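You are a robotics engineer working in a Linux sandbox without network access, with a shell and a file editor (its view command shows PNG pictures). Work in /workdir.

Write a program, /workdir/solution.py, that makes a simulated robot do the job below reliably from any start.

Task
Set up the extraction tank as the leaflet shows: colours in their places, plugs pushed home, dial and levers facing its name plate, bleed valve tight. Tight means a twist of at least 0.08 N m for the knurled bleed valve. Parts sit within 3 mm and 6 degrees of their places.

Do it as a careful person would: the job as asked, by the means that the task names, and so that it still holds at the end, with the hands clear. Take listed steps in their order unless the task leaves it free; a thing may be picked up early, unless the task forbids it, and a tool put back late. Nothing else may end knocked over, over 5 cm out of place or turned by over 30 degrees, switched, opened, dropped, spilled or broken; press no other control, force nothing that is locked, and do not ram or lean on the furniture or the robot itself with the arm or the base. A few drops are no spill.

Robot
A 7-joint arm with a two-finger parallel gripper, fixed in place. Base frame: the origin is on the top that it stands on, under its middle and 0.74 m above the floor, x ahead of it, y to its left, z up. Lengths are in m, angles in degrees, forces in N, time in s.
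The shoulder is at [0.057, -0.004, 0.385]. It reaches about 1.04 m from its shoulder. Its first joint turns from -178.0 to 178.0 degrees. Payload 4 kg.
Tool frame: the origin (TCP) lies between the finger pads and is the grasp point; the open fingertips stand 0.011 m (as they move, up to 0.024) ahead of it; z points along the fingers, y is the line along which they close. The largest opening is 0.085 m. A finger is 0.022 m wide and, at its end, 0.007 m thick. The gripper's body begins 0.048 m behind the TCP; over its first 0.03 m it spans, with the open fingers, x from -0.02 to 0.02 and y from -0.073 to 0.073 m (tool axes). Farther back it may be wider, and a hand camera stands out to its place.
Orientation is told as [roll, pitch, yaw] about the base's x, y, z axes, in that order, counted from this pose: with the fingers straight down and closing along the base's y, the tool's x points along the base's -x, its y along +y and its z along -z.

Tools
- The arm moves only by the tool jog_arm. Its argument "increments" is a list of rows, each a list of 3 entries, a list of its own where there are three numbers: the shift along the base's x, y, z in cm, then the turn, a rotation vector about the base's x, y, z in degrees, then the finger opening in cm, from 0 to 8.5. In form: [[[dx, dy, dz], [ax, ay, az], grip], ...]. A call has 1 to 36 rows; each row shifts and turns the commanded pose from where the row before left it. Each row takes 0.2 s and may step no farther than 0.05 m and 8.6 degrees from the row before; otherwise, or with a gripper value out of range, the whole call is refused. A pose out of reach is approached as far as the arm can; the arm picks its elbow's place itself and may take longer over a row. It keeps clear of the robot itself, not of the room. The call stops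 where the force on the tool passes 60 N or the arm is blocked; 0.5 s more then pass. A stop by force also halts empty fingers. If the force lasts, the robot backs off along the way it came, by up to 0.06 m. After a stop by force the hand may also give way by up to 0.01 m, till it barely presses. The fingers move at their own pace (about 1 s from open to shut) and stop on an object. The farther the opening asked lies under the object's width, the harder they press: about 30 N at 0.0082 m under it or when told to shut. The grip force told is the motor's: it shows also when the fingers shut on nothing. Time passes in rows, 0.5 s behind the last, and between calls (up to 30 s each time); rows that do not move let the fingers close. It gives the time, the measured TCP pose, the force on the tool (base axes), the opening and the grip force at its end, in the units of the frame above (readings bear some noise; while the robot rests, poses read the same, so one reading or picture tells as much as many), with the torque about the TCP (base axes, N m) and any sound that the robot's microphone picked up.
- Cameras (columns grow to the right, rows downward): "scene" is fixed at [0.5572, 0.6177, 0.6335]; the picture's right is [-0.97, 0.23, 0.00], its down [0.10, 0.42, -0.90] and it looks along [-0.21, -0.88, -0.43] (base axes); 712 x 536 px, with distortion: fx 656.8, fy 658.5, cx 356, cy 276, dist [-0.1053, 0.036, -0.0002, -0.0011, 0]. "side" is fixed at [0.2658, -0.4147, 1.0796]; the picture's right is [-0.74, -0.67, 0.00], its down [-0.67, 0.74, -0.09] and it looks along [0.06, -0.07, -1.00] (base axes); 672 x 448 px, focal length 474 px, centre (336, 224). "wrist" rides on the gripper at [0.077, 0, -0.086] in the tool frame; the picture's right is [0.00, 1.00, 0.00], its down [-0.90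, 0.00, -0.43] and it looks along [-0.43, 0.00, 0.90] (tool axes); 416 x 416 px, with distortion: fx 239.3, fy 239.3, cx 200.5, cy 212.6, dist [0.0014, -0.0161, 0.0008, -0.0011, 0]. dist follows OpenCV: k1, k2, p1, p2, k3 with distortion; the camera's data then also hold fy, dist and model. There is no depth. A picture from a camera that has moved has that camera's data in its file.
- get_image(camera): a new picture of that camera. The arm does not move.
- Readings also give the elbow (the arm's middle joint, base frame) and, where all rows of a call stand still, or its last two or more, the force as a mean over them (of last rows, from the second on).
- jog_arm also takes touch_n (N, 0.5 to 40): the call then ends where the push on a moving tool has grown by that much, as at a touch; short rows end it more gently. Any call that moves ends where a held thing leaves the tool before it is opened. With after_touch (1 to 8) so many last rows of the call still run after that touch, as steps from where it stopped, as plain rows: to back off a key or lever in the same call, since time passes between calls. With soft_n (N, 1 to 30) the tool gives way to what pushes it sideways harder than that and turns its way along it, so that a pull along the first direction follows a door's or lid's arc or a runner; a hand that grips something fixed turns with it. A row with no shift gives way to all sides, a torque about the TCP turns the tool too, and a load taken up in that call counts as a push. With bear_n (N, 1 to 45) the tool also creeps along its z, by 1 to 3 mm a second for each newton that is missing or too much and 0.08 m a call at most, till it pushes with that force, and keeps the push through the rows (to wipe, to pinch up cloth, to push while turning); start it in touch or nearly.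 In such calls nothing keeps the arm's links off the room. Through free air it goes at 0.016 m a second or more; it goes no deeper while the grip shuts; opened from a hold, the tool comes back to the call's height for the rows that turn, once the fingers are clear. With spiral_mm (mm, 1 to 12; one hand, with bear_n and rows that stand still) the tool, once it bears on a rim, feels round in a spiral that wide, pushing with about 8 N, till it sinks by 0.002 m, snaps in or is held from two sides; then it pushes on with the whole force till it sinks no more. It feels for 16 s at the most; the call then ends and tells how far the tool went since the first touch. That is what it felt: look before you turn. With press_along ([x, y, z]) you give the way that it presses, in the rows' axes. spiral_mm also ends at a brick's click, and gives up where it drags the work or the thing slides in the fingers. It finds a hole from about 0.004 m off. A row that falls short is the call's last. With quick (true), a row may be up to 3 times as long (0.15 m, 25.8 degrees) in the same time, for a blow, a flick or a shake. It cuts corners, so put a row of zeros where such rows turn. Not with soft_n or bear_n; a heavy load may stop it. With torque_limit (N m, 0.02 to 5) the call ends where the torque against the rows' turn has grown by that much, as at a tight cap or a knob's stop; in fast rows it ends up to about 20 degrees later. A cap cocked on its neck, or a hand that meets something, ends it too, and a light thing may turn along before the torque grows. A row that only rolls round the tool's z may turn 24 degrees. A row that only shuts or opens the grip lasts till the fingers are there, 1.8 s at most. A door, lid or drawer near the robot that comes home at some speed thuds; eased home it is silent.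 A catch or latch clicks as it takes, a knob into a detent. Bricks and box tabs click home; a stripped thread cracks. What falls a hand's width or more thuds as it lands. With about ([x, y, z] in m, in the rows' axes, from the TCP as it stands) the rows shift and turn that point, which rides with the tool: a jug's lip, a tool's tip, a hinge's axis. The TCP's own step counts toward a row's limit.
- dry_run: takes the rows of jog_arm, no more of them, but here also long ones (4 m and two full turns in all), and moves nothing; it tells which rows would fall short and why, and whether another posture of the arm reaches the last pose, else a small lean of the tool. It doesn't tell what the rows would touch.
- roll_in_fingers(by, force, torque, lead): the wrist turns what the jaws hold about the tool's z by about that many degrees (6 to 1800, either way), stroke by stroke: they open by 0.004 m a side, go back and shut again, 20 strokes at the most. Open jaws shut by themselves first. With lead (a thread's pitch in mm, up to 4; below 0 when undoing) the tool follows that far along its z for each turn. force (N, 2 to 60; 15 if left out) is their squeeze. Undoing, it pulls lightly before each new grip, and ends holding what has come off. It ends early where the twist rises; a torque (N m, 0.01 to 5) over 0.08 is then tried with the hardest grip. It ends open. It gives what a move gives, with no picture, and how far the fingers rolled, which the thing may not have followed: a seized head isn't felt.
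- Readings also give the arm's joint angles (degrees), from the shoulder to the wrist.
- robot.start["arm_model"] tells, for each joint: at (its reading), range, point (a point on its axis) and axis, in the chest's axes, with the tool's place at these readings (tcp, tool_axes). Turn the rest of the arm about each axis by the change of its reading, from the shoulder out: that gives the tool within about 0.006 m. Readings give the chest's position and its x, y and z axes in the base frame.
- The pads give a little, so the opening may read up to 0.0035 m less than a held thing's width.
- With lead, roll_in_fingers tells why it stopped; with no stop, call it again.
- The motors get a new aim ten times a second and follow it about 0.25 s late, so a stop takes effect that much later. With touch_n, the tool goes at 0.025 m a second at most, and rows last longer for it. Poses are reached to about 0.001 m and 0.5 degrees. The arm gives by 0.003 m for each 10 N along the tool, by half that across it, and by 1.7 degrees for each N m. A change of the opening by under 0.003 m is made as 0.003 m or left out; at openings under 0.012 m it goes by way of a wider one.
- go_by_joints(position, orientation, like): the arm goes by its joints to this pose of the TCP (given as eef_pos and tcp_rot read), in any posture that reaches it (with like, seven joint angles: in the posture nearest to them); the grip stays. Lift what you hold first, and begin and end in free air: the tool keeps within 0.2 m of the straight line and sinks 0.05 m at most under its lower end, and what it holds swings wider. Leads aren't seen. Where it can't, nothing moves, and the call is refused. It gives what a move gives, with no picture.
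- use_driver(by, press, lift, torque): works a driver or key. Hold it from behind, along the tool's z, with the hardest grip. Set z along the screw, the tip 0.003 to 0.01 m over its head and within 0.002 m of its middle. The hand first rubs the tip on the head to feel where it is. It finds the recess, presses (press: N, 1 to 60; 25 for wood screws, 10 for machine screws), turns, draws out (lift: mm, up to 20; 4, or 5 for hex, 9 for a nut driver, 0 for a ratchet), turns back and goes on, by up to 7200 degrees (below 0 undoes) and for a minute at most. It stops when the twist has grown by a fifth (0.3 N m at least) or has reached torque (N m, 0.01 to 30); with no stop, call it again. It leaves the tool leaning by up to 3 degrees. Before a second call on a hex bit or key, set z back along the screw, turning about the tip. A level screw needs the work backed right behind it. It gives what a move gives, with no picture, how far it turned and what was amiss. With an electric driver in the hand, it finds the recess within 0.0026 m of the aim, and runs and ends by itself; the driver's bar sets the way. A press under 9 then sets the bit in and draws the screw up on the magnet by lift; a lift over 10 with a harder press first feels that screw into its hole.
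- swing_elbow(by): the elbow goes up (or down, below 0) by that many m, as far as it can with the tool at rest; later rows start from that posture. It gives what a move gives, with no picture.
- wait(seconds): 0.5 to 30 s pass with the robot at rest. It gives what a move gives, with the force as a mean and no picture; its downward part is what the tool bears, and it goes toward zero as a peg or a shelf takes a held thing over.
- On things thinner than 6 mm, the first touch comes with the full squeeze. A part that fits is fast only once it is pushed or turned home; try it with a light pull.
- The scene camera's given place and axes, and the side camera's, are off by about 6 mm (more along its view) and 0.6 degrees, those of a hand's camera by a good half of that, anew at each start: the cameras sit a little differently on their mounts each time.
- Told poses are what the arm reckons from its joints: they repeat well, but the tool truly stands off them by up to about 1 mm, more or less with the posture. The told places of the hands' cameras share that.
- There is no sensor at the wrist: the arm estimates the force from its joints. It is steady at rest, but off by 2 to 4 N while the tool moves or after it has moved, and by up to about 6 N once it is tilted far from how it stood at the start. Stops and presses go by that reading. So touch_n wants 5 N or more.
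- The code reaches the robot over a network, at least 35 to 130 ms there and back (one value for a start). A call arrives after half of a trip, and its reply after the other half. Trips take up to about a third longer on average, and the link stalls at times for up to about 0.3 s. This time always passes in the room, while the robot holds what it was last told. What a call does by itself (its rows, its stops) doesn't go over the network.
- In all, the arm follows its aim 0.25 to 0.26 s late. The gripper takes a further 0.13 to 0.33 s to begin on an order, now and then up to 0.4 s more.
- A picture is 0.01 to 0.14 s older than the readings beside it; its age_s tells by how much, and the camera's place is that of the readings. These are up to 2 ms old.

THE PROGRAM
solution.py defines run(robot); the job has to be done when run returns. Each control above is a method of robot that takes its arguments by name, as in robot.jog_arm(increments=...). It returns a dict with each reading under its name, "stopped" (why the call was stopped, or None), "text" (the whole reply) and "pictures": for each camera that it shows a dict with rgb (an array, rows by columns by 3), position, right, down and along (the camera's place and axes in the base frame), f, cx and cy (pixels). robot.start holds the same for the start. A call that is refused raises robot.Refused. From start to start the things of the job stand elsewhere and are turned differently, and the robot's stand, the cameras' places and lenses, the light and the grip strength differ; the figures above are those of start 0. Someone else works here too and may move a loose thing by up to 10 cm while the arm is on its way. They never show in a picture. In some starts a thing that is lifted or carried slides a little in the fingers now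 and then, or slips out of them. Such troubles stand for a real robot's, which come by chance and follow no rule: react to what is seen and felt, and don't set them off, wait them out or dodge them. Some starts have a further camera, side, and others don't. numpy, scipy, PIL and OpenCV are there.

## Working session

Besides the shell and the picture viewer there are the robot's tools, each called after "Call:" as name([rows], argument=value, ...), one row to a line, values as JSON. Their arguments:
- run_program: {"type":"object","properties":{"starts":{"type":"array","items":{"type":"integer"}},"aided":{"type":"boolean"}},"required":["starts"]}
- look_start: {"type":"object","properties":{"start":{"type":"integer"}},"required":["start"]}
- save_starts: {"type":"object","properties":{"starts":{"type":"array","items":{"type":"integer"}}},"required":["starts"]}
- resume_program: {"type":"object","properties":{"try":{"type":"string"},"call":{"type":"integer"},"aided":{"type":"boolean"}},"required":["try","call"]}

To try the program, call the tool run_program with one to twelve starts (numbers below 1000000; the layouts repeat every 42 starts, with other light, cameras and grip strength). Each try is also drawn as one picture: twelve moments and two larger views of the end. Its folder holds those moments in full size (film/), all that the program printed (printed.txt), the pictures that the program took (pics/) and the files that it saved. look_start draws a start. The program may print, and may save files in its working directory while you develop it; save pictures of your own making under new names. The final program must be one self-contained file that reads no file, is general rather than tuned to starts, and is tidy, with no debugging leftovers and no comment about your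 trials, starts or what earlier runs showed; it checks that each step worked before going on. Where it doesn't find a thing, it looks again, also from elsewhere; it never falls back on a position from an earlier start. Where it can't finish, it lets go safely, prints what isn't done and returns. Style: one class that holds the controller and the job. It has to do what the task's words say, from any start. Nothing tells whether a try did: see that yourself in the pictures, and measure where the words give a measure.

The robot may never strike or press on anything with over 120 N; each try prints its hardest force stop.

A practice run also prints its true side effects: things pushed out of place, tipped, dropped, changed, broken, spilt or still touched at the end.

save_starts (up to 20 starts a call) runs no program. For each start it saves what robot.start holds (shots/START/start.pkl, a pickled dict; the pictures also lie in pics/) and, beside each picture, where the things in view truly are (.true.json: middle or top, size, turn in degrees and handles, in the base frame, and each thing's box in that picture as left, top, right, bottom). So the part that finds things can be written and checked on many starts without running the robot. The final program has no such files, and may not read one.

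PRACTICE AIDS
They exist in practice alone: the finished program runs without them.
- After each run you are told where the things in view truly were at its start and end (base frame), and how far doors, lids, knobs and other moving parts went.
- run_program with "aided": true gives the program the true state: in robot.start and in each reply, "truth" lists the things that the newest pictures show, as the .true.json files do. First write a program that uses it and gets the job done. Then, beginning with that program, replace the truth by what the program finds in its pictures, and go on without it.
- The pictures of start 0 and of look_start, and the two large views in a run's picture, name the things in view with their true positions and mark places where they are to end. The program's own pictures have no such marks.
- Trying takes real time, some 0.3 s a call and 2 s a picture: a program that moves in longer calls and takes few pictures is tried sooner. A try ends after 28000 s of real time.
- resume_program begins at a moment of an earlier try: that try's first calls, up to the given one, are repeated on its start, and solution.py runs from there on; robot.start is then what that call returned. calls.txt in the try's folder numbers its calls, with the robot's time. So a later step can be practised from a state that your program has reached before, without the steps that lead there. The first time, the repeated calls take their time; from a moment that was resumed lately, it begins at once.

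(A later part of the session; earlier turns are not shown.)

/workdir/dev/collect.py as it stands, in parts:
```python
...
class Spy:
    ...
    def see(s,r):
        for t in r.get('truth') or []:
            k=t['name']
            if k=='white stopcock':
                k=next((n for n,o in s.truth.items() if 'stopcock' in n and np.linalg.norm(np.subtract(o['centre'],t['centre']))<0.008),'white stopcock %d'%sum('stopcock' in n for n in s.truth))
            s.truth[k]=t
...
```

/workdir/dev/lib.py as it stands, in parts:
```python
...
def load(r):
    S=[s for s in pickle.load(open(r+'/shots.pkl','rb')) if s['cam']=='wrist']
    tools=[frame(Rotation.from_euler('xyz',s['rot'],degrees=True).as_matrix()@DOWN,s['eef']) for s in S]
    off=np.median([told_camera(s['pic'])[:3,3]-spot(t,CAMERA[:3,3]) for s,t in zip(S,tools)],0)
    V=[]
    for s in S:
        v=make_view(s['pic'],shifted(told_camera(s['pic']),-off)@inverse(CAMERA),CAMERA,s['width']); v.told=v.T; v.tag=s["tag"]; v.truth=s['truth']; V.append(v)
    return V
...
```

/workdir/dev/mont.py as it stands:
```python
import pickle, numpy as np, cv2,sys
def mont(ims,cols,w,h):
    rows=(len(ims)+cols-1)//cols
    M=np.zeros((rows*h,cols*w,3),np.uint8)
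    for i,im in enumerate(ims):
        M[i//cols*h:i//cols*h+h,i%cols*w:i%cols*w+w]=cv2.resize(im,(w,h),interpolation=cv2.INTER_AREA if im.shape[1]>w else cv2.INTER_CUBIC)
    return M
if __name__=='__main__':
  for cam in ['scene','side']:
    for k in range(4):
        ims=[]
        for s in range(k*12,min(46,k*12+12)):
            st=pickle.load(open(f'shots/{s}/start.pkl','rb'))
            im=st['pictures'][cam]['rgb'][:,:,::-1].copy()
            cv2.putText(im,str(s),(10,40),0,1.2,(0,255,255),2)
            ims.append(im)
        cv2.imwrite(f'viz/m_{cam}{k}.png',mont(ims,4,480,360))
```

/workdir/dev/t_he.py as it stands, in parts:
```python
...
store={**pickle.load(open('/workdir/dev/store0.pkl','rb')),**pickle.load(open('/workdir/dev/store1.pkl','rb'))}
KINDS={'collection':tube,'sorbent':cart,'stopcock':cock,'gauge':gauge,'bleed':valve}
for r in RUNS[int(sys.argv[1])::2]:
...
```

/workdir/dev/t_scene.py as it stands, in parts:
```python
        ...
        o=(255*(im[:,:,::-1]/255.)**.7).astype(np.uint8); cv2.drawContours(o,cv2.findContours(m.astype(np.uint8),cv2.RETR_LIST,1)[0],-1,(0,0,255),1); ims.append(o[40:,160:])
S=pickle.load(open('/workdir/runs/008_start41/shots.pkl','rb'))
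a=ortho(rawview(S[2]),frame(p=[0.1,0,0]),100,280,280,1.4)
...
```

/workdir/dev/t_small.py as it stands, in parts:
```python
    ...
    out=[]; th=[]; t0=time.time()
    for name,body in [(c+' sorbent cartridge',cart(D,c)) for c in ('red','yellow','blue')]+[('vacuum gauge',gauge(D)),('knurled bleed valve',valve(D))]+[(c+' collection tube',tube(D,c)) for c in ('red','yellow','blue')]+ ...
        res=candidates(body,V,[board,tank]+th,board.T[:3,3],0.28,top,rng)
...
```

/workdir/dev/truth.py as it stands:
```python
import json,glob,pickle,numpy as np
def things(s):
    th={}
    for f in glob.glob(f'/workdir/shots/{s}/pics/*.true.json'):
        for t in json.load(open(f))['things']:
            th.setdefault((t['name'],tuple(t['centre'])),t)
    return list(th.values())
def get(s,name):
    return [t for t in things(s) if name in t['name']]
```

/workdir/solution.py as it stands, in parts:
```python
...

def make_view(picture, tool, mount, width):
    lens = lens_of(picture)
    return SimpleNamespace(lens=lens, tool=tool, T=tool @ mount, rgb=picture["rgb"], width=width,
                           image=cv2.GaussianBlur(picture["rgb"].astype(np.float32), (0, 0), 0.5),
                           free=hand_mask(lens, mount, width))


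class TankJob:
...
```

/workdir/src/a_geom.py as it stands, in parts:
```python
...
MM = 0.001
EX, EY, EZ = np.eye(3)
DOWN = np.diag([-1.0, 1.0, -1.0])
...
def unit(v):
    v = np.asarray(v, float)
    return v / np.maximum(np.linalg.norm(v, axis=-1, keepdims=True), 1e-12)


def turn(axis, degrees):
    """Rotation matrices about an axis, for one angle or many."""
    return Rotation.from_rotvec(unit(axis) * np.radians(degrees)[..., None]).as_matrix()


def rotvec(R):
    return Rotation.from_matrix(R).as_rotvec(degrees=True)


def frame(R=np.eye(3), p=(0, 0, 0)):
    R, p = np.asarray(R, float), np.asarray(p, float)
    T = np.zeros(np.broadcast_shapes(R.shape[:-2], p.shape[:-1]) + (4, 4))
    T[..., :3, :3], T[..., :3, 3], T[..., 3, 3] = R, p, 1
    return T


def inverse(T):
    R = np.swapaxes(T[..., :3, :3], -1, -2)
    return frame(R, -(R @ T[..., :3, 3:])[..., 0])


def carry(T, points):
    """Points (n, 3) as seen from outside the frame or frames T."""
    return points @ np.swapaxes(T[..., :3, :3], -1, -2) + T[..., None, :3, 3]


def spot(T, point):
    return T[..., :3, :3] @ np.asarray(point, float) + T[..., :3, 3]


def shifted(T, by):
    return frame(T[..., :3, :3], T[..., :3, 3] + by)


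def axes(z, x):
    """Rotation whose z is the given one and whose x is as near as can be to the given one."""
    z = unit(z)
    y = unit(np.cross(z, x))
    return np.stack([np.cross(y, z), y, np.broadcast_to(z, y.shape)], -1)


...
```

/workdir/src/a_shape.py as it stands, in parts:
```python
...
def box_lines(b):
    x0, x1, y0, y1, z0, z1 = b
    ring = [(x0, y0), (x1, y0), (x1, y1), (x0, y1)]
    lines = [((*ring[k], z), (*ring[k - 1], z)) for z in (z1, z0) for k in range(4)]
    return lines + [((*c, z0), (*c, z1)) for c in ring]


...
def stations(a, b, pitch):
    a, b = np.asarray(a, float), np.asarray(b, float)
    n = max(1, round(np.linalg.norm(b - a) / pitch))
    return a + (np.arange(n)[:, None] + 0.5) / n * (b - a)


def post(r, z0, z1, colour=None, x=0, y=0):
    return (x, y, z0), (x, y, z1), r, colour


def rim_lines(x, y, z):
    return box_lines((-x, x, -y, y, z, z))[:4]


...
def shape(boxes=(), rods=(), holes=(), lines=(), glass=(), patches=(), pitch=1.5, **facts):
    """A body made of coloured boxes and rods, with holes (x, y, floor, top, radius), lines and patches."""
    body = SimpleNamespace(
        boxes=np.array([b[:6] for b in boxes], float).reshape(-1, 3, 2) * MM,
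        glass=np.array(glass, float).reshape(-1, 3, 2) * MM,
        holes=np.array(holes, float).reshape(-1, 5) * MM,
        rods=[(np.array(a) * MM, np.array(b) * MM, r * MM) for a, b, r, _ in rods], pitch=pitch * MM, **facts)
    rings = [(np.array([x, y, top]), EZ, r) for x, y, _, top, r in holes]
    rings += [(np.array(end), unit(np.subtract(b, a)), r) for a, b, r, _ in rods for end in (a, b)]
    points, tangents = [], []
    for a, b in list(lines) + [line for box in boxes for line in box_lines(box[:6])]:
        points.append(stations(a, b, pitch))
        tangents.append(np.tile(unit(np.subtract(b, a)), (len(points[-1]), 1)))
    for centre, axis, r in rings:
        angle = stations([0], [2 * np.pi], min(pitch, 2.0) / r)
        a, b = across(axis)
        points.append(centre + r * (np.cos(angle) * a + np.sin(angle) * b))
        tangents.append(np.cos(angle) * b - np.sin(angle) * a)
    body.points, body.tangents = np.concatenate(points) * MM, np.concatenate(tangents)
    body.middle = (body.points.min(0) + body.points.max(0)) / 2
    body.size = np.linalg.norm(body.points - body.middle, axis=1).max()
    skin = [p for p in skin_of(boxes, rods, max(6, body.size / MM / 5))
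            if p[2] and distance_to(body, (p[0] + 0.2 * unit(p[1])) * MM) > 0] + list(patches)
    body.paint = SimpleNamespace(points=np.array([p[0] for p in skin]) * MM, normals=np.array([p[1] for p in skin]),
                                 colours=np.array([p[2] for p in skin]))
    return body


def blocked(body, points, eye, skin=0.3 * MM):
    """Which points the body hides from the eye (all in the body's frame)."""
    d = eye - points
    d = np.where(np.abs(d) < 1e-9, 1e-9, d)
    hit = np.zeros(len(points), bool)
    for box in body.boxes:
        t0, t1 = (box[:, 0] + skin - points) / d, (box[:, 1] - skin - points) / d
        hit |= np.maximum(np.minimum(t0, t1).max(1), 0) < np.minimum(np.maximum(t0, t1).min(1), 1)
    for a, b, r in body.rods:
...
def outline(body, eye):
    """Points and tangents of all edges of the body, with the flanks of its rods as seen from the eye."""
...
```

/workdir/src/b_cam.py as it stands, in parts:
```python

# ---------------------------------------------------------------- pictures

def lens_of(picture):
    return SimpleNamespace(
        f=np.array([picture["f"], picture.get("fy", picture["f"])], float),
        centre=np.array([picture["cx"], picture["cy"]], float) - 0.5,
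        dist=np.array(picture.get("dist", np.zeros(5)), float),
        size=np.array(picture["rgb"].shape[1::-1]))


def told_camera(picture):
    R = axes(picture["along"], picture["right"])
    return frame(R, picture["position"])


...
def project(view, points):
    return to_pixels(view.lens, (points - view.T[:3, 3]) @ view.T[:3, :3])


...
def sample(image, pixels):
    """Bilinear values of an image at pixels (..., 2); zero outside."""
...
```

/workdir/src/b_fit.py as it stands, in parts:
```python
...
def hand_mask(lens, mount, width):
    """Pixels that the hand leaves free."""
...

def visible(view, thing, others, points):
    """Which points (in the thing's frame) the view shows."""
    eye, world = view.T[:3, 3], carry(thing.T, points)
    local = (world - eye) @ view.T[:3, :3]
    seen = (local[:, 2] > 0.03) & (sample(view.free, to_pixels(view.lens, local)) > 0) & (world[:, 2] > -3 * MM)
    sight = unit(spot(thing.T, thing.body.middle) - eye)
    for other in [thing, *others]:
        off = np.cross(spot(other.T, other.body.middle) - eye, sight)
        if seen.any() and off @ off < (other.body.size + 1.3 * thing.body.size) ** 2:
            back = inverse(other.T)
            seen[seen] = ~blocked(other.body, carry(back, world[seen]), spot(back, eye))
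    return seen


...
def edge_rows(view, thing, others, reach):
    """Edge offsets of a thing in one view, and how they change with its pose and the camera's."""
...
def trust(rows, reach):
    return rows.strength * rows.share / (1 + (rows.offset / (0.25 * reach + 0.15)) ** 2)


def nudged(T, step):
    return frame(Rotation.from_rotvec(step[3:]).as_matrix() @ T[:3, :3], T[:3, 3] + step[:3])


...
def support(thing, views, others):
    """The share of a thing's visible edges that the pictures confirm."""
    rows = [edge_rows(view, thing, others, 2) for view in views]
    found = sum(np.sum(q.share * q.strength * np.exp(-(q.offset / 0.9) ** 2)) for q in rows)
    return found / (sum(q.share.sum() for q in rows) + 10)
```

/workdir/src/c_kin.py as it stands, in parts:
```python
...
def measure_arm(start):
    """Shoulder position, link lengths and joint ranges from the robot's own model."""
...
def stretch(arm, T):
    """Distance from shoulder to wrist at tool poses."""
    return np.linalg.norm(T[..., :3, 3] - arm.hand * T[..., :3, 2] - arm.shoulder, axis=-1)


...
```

View /workdir/viz/a.png

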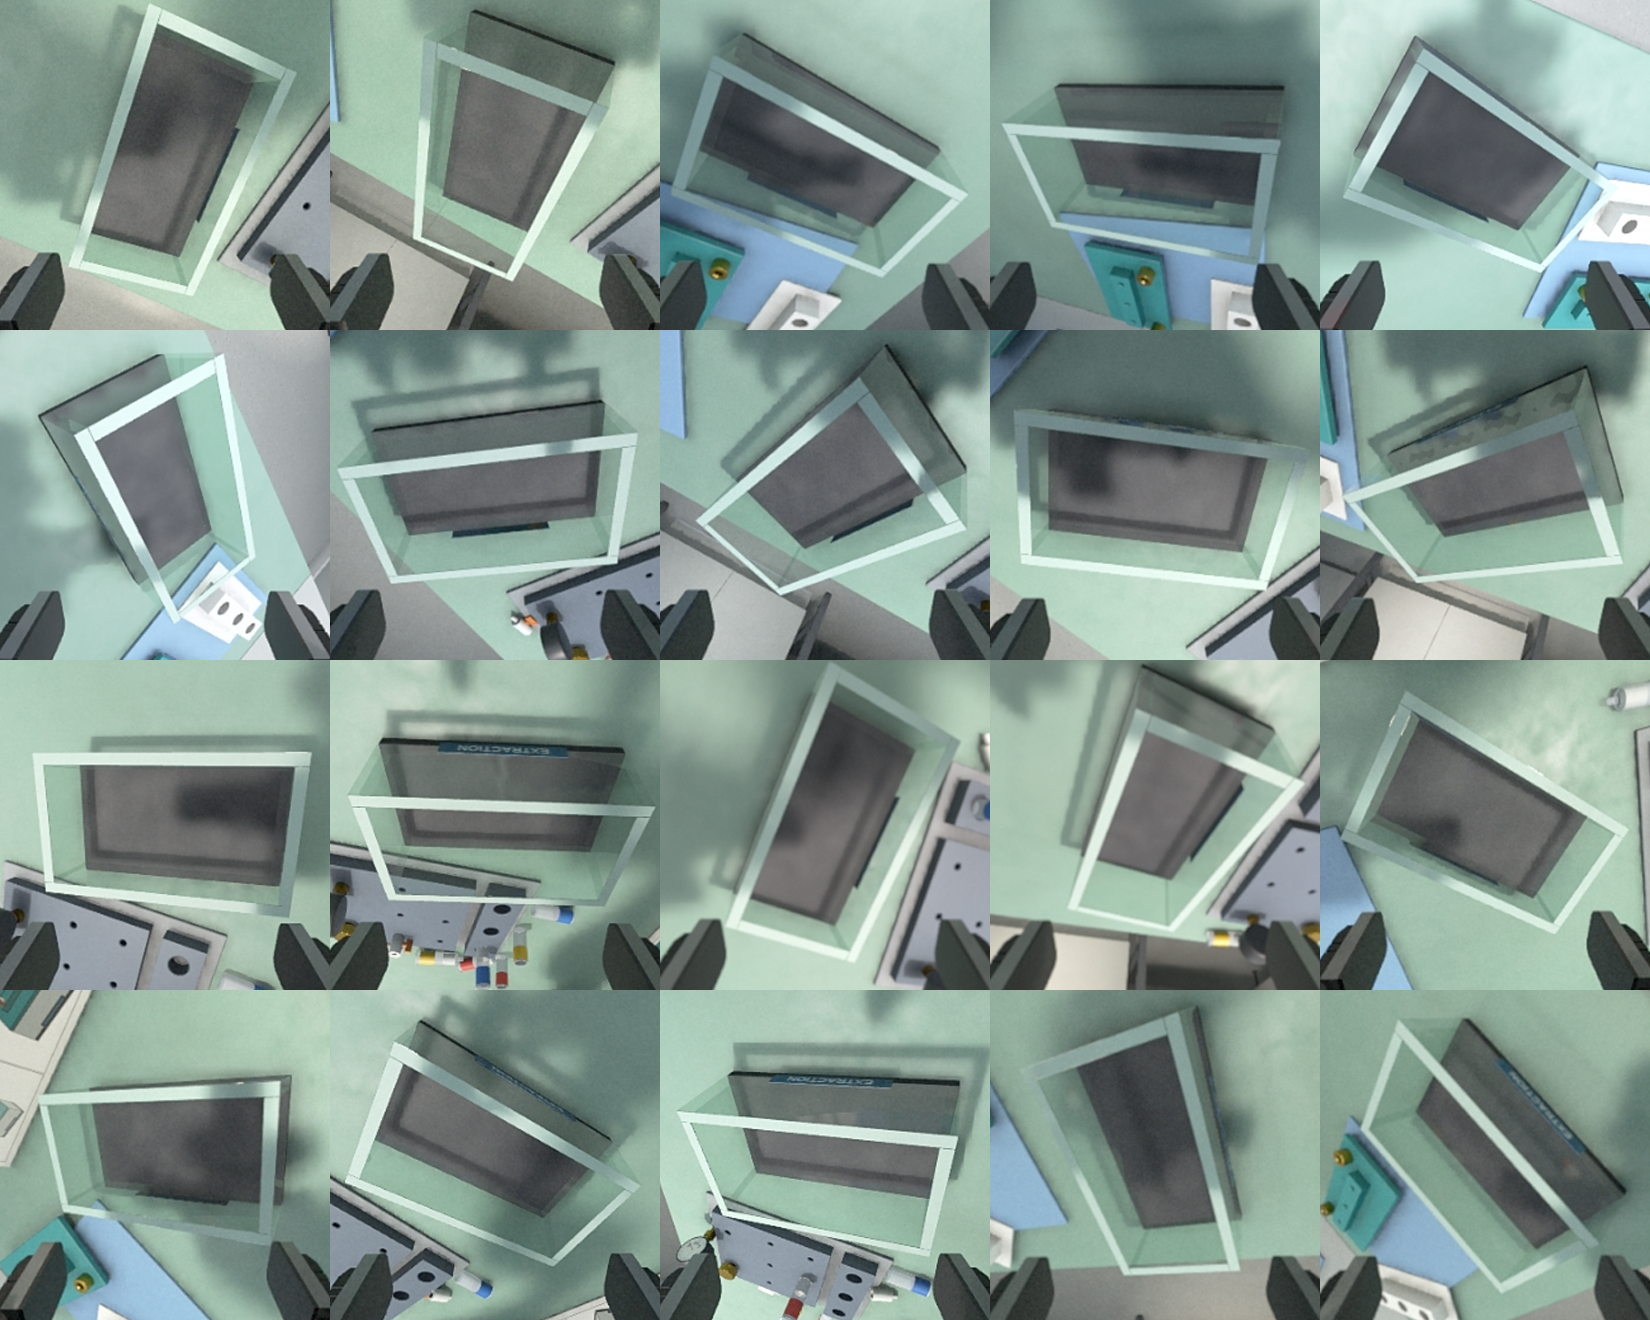

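```bash
cd /workdir; cat > dev/t_reach2.py <<'E'
exec(open('/workdir/dev/lib.py').read())
import truth
for s in range(42):
    st=pickle.load(open(f'/workdir/shots/{s}/start.pkl','rb')); arm=measure_arm(st)
    t=truth.get(s,'extraction tank')[0]; T=frame(turn(EZ,t['yaw']),[*t['centre'][:2],0])
    d=[stretch(arm,frame(DOWN,spot(T,np.array(p)*MM))) for p in ([0,0,55],[66,33,125],[-66,33,150],[-46,0,130],[46,0,130])]
    if max(d)>0.69: print(s,np.round(d,3),'limit',round(arm.upper+arm.fore,3))
E
python dev/t_reach2.py; grep -il "someone\|moved" runs/*/* 2>/dev/null | head; ls runs/010_start23; cat runs/010_start23/printed.txt | tail -5; sed -n 1,12p runs/010_start23/calls.txt
```

```text
1 [0.644 0.609 0.721 0.686 0.607] limit 0.735
5 [0.694 0.707 0.637 0.673 0.722] limit 0.735
7 [0.65  0.72  0.64  0.623 0.683] limit 0.735
8 [0.628 0.696 0.568 0.584 0.676] limit 0.735
9 [0.643 0.61  0.72  0.684 0.607] limit 0.735
13 [0.7   0.7   0.65  0.686 0.721] limit 0.735
17 [0.646 0.718 0.593 0.603 0.693] limit 0.735
28 [0.627 0.702 0.582 0.586 0.673] limit 0.735
29 [0.63  0.633 0.696 0.656 0.611] limit 0.735
36 [0.621 0.696 0.578 0.58  0.666] limit 0.735
38 [0.652 0.636 0.725 0.686 0.623] limit 0.735
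runs/007_start21/solution.py
runs/008_start41/printed.txt
runs/008_start41/solution.py
runs/009_start0/solution.py
runs/009_start22/solution.py
runs/010_start12/solution.py
runs/010_start16/solution.py
runs/010_start2/solution.py
runs/010_start23/solution.py
runs/010_start24/solution.py
calls.txt
film
film.png
pics
printed.txt
shots.pkl
solution.py
red sorbent cartridge FAIL
1 1.4 s jog_arm
2 4.3 s go_by_joints
3 4.4 s get_image
4 7.6 s go_by_joints
5 7.7 s get_image
6 10.1 s go_by_joints
7 10.2 s get_image
8 12.5 s go_by_joints
9 12.6 s get_image
10 15.7 s go_by_joints
11 15.8 s get_image
12 18.8 s go_by_joints
```

```bash
cd /workdir; cp -r src /tmp/src_old; cat > src/c_parts.py <<'E'


# ---------------------------------------------------------------- the robot's and the job's shapes (mm)

def attitudes(*groups):
    """Rotations in which a body may rest, from groups of (yaw step, tip angle, rolls)."""
    return np.concatenate([
        (turn(EZ, np.arange(0, 360, step))[:, None] @ turn(EX, tip) @ turn(EZ, np.array(rolls))).reshape(-1, 3, 3)
        for step, tip, rolls in groups])


def halo(x, y, colour="table"):
    """Patches of the ground's colour round a body."""
    return [(p, EZ * x * y / 15, colour) for a, b in rim_lines(x, y, 0) for p in stations(a, b, 25)]


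def hold(width, contacts, closing=None, cost=0):
    """A way to grip: the points midway between the pads, and the closing line (None: any across z)."""
    return SimpleNamespace(width=width * MM, contacts=np.array(contacts, float) * MM, closing=closing, cost=cost)


def field(xs, ys, zs):
    return np.stack(np.meshgrid(xs, ys, zs), -1).reshape(-1, 3)


def shank(width, z0, z1):
    return hold(width, stations((0, 0, z0), (0, 0, z1), 1))


def lengthwise(length, radius):
    return hold(length, field(*[np.linspace(-0.7, 0.7, 5) * radius] * 2, length / 2), EZ, 10)


def small(**details):
    return shape(**{"slack": np.array([5, 5, 5, 15, 15, 15]), "round": True, "small": True, **details})


def large(**details):
    return shape(**{"slack": np.array([20, 20, 0.01, 0.01, 0.01, 10]), "round": False, "small": False,
                    "rests": attitudes((20, 0, [0])), "pitch": 4, **details})


def tube(colour):
    return small(
        rods=[post(9, 0, 50, "grey"), post(9.02, 30, 48.2, colour)], holes=[(0, 0, 2, 50, 8)],
        mark=(colour, [0, 0, 39], 7), heights=np.arange(9, 50, 7), foot=9 * MM, berth=9 * MM,
        rests=attitudes((360, 0, [0]), (20, 90, [0]), (45, 60, [0]), (45, 105, [0])),
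        holds=[shank(18, 3, 50), lengthwise(50, 9)])


def cartridge(colour):
    return small(
        rods=[post(2.85, 0, 9, "white"), post(9.25, 12, 69.8, "white"), post(9.3, 42.8, 64.8, colour),
              post(11.1, 69.8, 71)], holes=[(0, 0, 35, 71, 8)],
        mark=(colour, [0, 0, 54], 7), heights=np.arange(10, 75, 7), foot=3 * MM, berth=9.3 * MM,
        rests=attitudes((360, 0, [0]), (60, 15, [0]), (20, 88, [0]), (30, 70, [0]), (30, 106, [0])),
        holds=[shank(18.6, 13, 68), lengthwise(71, 3)])


def leaflet():
    up = turn(EX, 63.3) @ EY

    def on(x, s):
        return np.array([x, -96, 0]) + s * up

    face = 1000 * np.cross(EX, up)
    return large(
        lines=[(on(*a[:2]), on(*b[:2])) for edges in ((-210, 210, 0, 297), (77, 195, 14, 85))
               for a, b in box_lines((*edges, 0, 0))[:4]],
        glass=[(-212, 212, on(0, s)[1] - 2, 100, 0, on(0, s + 24.75)[2]) for s in np.arange(12) * 24.75],
        patches=[(on(x, s), face, "grey") for x in (-195, -70, 65, 203) for s in (7, 40, 90, 180)]
        + [(on(x, s), face, "teal") for x in (85, 110, 136, 160, 187) for s in (22, 72)]
        + [((x, -111, 0), 1000 * EZ, "table") for x in np.linspace(-200, 200, 15)],
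        mark=("teal", on(136, 50), 20), heights=[45])


ROW = (-46, 0, 46)
COLOURS = ("red", "yellow", "blue")
STOPCOCK = small(
    rods=[post(2.8, 0, 9, "white"), post(7.45, 9, 35, "white"), ((0, -6, 20.3), (0, -11.4, 20.3), 3.3, None)],
    boxes=[(-1.6, 1.6, -19, -11.4, 12, 29.8, "orange")], holes=[(0, 0, 26, 35, 3)], round=False,
    mark=("orange", [0, -15, 21], 5), heights=np.arange(3, 40, 5), foot=3 * MM, berth=3 * MM,
    rests=attitudes((30, 0, [0]), (24, 90, [-75, 75, -130, 130])),
    holds=[shank(14.9, 9, 35), hold(26.4, stations((0, -5.8, 12), (0, -5.8, 30), 1), EY, 10), lengthwise(35, 4)])
GAUGE = small(
    rods=[post(3.7, 0, 10.3, "yellow"), post(6.7, 10.3, 18.3, "yellow"), post(3.8, 18.3, 26),
          ((0, -9.8, 46), (0, 9.8, 46), 20.7, "black"), ((0, -10, 46), (0, -9.8, 46), 19.5, "white")],
    mark=("black", [0, 0, 46], 12), heights=[11, 20, 30, 45, 55], foot=4.5 * MM, berth=4.5 * MM, round=False,
    rests=attitudes((30, 0, [0]), (30, 88, [0, 180]), (45, 40, [0, 180]), (30, 100, [-90, 90])),
    holds=[hold(19.8, field(np.arange(-12, 13, 4), 0, np.arange(32, 64, 2)), EY),
           hold(41.4, stations((0, -9, 46), (0, 9, 46), 1), EX, 6)])
VALVE = small(
    rods=[post(4.5, 0, 16), post(12.6, 16, 29, "yellow")],
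    mark=("yellow", [0, 0, 23], 8), heights=[6, 13, 22, 32], foot=4.8 * MM, berth=4.5 * MM,
    rests=attitudes((360, 0, [0]), (360, 180, [0]), (30, 70, [0]), (30, 90, [0])), holds=[shank(25.4, 16, 29)])
TANK = large(
    boxes=[(-88, 88, -50, 50, 0, 9, "grey")], lines=rim_lines(88, 50, 72) + rim_lines(80, 42, 72),
    glass=[(-88, 88, y, y + 8, 9, 72) for y in (-50, 42)] + [(x, x + 8, -50, 50, 9, 72) for x in (-88, 80)],
    patches=halo(98, 60), mark=("grey", [0, 0, 9], 20), heights=[9])
RACK = large(
    boxes=[(-79, 79, -41, 41, 0, 3.5, "white"), (-66, 66, -16, 16, 3.5, 30, "white")],
    holes=[(x, 0, 3, 30, 9.8) for x in ROW], mark=("white", [0, 0, 15], 14), heights=[21],
    patches=halo(89, 51, "tinted") + [((x, 0, 30.1), 100 * EZ, "black") for x in ROW],
    holds=[hold(32, field(np.arange(-40, 41, 4), 0, np.arange(5, 30, 1.5)), EY)])
LID = large(
    boxes=[(-88, 88, -50, 50, 8, 16, "teal"), (-62, 62, -13, 13, 16, 30, "teal")], glass=[(-79, 79, -41, 41, 0, 8)],
    rods=[post(9.7, 16, 30, "yellow", x, 33) for x in (-66, 66)], mark=("teal", [0, 0, 20], 20), heights=[26],
    holes=[(x, 0, 21, 30, 3.4) for x in ROW] + [(-66, 33, 19, 30, 5.3), (66, 33, 19, 30, 5.6)],
    holds=[hold(26, field(np.arange(-32, 33, 4), 0, np.arange(17, 30, 1.5)), EY)])
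BOARD = large(
    boxes=[(-85, 85, -120, 120, 0, 6, "grey"), (-72, 72, -105, 50, 6, 20, "grey"), (-72, 72, 64, 106, 6, 24, "grey")],
    holes=[(x, y, 11, 20, 3.5) for x in (-50, 0, 50) for y in (28, -25)]
    + [(x, 85, 6, 24, 10) for x in (-50, 0, 50)] + [(x, -85, 9, 20, 5) for x in (-40, 40)],
    patches=halo(95, 130), mark=("grey", [0, 0, 15], 25), heights=[15])
STAND = large(boxes=[(-200, 143, -118, 235, 0, 118, "grey")], pitch=200,
              rods=[post(60, 0, 290), post(30, 0, 1200, x=-50, y=175)])
LARGE_THINGS = {"leaflet": leaflet(), "board": BOARD, "tank": TANK, "lid": LID, "rack": RACK}
SMALL_THINGS = {**{f"{c} cartridge": cartridge(c) for c in COLOURS}, "gauge": GAUGE, "valve": VALVE,
                **{f"{c} tube": tube(c) for c in COLOURS}, **{f"stopcock {k}": STOPCOCK for k in (1, 2, 3)}}
E
python - <<'E'
import re
p='/workdir/src/a_shape.py'; s=open(p).read()
s=s.replace('''    body.paint = SimpleNamespace(points=np.array([p[0] for p in skin]) * MM, normals=np.array([p[1] for p in skin]),
                                 colours=np.array([p[2] for p in skin]))
    return body
''','''    body.paint = SimpleNamespace(points=np.array([p[0] for p in skin]) * MM, normals=np.array([p[1] for p in skin]),
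                                 colours=np.array([p[2] for p in skin]))
    return body


def make_thing(body, T, name=None):
    """A body at a pose; in_hand is its pose in the tool's frame while it is held."""
    return SimpleNamespace(body=body, T=T, name=name, in_hand=None, merit=0)


def middle_of(thing):
    return spot(thing.T, thing.body.middle)
''')
open(p,'w').write(s)
p='/workdir/src/b_cam.py'; s=open(p).read()
s=s.replace('''# ---------------------------------------------------------------- pictures

''','''# ---------------------------------------------------------------- pictures

CAMERA = frame(axes([-0.4301, 0, 0.9027], EY), [0.077, 0, -0.087])
HUES = {"red": (-8, 20, 0.33), "orange": (-55, 16, 0.42), "yellow": (-87, 15, 0.4),
        "blue": (140, 16, 0.52), "teal": (180, 14, 0.36)}


''')
open(p,'w').write(s)
p='/workdir/src/b_fit.py'; s=open(p).read()
s=s.replace('''def visible(view''','''def make_view(picture, tool, mount, width):
    lens = lens_of(picture)
    return SimpleNamespace(lens=lens, tool=tool, T=tool @ mount, width=width, free=hand_mask(lens, mount, width),
                           image=cv2.GaussianBlur(picture["rgb"].astype(np.float32), (0, 0), 0.5))


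def visible(view''')
s=s.replace("sight = unit(spot(thing.T, thing.body.middle) - eye)","sight = unit(middle_of(thing) - eye)").replace("np.cross(spot(other.T, other.body.middle) - eye, sight)","np.cross(middle_of(other) - eye, sight)")
s=s.rstrip()+'''


def calibrate(views, thing, mount):
    """How the camera sits on the hand, from views of a thing that stands still on the table."""
    degree, start = np.pi / 180, thing.T
    spread = np.r_[[4 * MM] * 3, [0.6 * degree] * 3, [20 * MM] * 2, 0.1 * MM, [0.03 * degree] * 2, 5 * degree,
                   ([0.5 * MM] * 3 + [0.05 * degree] * 3) * len(views)]
    x = np.zeros(len(spread))
    for reach in (10, 8, 6, 5, 4, 3, 2, 2, 1.5):
        H, g = np.diag(spread ** -2), -x * spread ** -2
        for k, view in enumerate(views):
            own = np.arange(6) + 12 + 6 * k
            view.T = view.tool @ mount @ nudged(np.eye(4), x[:6] + x[own])
            rows = edge_rows(view, thing, [], reach)
            J, used = np.c_[rows.by_camera, rows.by_pose, rows.by_camera], np.r_[np.arange(12), own]
            weighted = J.T * trust(rows, reach) / (0.4 * reach) ** 2
            H[np.ix_(used, used)] += weighted @ J
            g[used] += weighted @ rows.offset
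        x += np.linalg.solve(H, g)
        thing.T = nudged(start, x[6:12])
    return mount @ nudged(np.eye(4), x[:6])
'''
open(p,'w').write(s)
E
cat > dev/lib.py <<'E'
import pickle,sys,glob,os,time
for f in sorted(glob.glob('/workdir/src/*.py')):
    exec(compile(open(f).read(),f,'exec')) if os.path.basename(f)[0] in 'abc' else None
np.set_printoptions(precision=4,suppress=True,linewidth=200)
sys.path.insert(0,'/workdir/dev')
from mont import mont
def overlay(v,things,centre=None,half=None,size=480,mask=False,gamma=0.7):
    im=(255*(np.clip(v.image[:,:,::-1],0,255)/255.)**gamma).astype(np.uint8)
    if centre is None: c=(v.lens.size-1)/2; half=max(v.lens.size)/2
    else: c=project(v,np.array(centre)[None])[0]
    k=size/(2*half); M=np.array([[k,0,size/2-k*c[0]],[0,k,size/2-k*c[1]]])
    im=cv2.warpAffine(im,M,(size,size),flags=cv2.INTER_CUBIC)
    if mask:
        m=cv2.warpAffine(v.free,M,(size,size)); cv2.drawContours(im,cv2.findContours(m,cv2.RETR_LIST,cv2.CHAIN_APPROX_NONE)[0],-1,(255,0,0),1)
    for t in things:
        P,_=outline(t.body,spot(inverse(t.T),v.T[:3,3])); P=P[visible(v,t,[o for o in things if o is not t],P)]
        for u in project(v,carry(t.T,P))@M[:,:2].T+M[:,2]:
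            cv2.circle(im,(int(u[0]*8),int(u[1]*8)),6 if k>2 else 3,(255,0,255),-1,cv2.LINE_AA,3)
    return im
def ortho(v,T,hx,hy,k):
    X,Y=np.meshgrid(np.arange(-hx,hx,1/k),np.arange(hy,-hy,-1/k))
    P=carry(T,np.stack([X,Y,0*X],-1).reshape(-1,3)*MM).reshape(X.shape+(3,))
    return (255*(sample(v.image,project(v,P))[:,:,::-1]/255.)**.6).astype(np.uint8)
RUNS=sorted(glob.glob('/workdir/runs/009*')+glob.glob('/workdir/runs/010*'),key=lambda r:int(r.split('start')[1]))
def load(r):
    S=[s for s in pickle.load(open(r+'/shots.pkl','rb')) if s['cam']=='wrist']
    tools=[frame(Rotation.from_euler('xyz',s['rot'],degrees=True).as_matrix()@DOWN,s['eef']) for s in S]
    off=np.median([told_camera(s['pic'])[:3,3]-spot(t,CAMERA[:3,3]) for s,t in zip(S,tools)],0)
    V=[]
    for s in S:
        v=make_view(s['pic'],shifted(told_camera(s['pic']),-off)@inverse(CAMERA),CAMERA,s['width']); v.told=v.T; v.tag=s["tag"]; v.truth=s['truth']; V.append(v)
    return V
def truth_of(V):
    out={}
    for v in V:
        for t in v.truth or []:
            k=t['name']
            if k=='white stopcock':
                k=next((n for n,o in out.items() if 'stopcock' in n and np.linalg.norm(np.subtract(o['centre'],t['centre']))<0.008),'white stopcock %d'%sum('white stopcock' in n for n in out))
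            out.setdefault(k,t)
    return out
E
cat > dev/t_cal.py <<'E'
exec(open('/workdir/dev/lib.py').read())
ims=[]
for r in RUNS[:]:
    A=load(r); TR=truth_of(A); tr=TR['cartridge board']; n=max(i for i,v in enumerate(A) if 'tank' in v.tag and 'extr' in v.tag)
    b=make_thing(BOARD,frame(turn(EZ,tr['yaw']+1),[tr['centre'][0]+.003,tr['centre'][1]-.003,0]))
    t0=time.time(); m=calibrate(A[:n-1],b,CAMERA); d=inverse(CAMERA)@m
    print(r[-7:],np.round(np.r_[d[:3,3]/MM,rotvec(d[:3,:3])],2),np.round((b.T[:2,3]-tr['centre'][:2])/MM,1),round(support(b,A[:n-1],[]),2),round(time.time()-t0,1))
    tr=TR['leaflet']; L=make_thing(LARGE_THINGS['leaflet'],frame(turn(EZ,tr['yaw']),[*tr['centre'][:2],0]))
    Tl=L.T@frame(turn(EX,63.3),np.array([0,-96,0])*MM)@frame(p=[0,.148,0])
    st=pickle.load(open('/workdir/shots/%s/start.pkl'%r.split('start')[1],'rb'))
    if len(ims)<6:
        for v in A[:n]: v.T=v.tool@m
        v=A[[i for i,v in enumerate(A) if 'stopcock' in v.tag][0]]; ims.append(overlay(v,[],size=416,mask=True))
cv2.imwrite('/workdir/viz/a.png',mont(ims,3,416,416))
E
OMP_NUM_THREADS=1 python dev/t_cal.py
```

```text
_start0 [-1.22 -1.09 -2.81 -0.36 -0.23 -0.6 ] [-1.4 -1. ] 0.48 0.5
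_start2 [ 4.52 -0.83  2.55  0.34  0.09 -0.53] [0.9 0.7] 0.56 0.6
_start7 [ 1.12 -1.24 -7.19  0.13 -0.02 -0.07] [-0.3 -0.1] 0.68 0.6
_start9 [0.82 0.86 1.91 0.59 0.04 0.13] [ 0.2 -0.5] 0.61 0.5
start12 [-2.09 -3.62  4.97 -0.51 -0.06 -0.08] [ 0.6 -1.3] 0.52 0.5
start16 [ 1.13 -0.89  1.96  0.01 -0.17 -0.26] [ 0.1 -0.9] 0.62 0.6
start22 [-1.2   0.38 -1.05  0.08 -0.04 -0.06] [1.  0.1] 0.48 0.5
start23 [-1.81 -0.55 -6.94  0.27  0.24  0.09] [-1.1 -0.1] 0.61 0.6
start24 [-1.67 -0.48  0.74 -0.26  0.36 -0.01] [0.  0.5] 0.65 0.6
start29 [-2.39 -2.71  1.13 -0.23  0.19  0.15] [ 0.4 -0.2] 0.55 0.6
start30 [ 1.71  0.07 -3.56  0.21  0.21 -0.04] [ 0.1 -0.2] 0.54 0.6
start33 [-1.17  2.67 -0.3  -0.18  0.25 -0.15] [ 2.8 -5.1] 0.38 0.6
```

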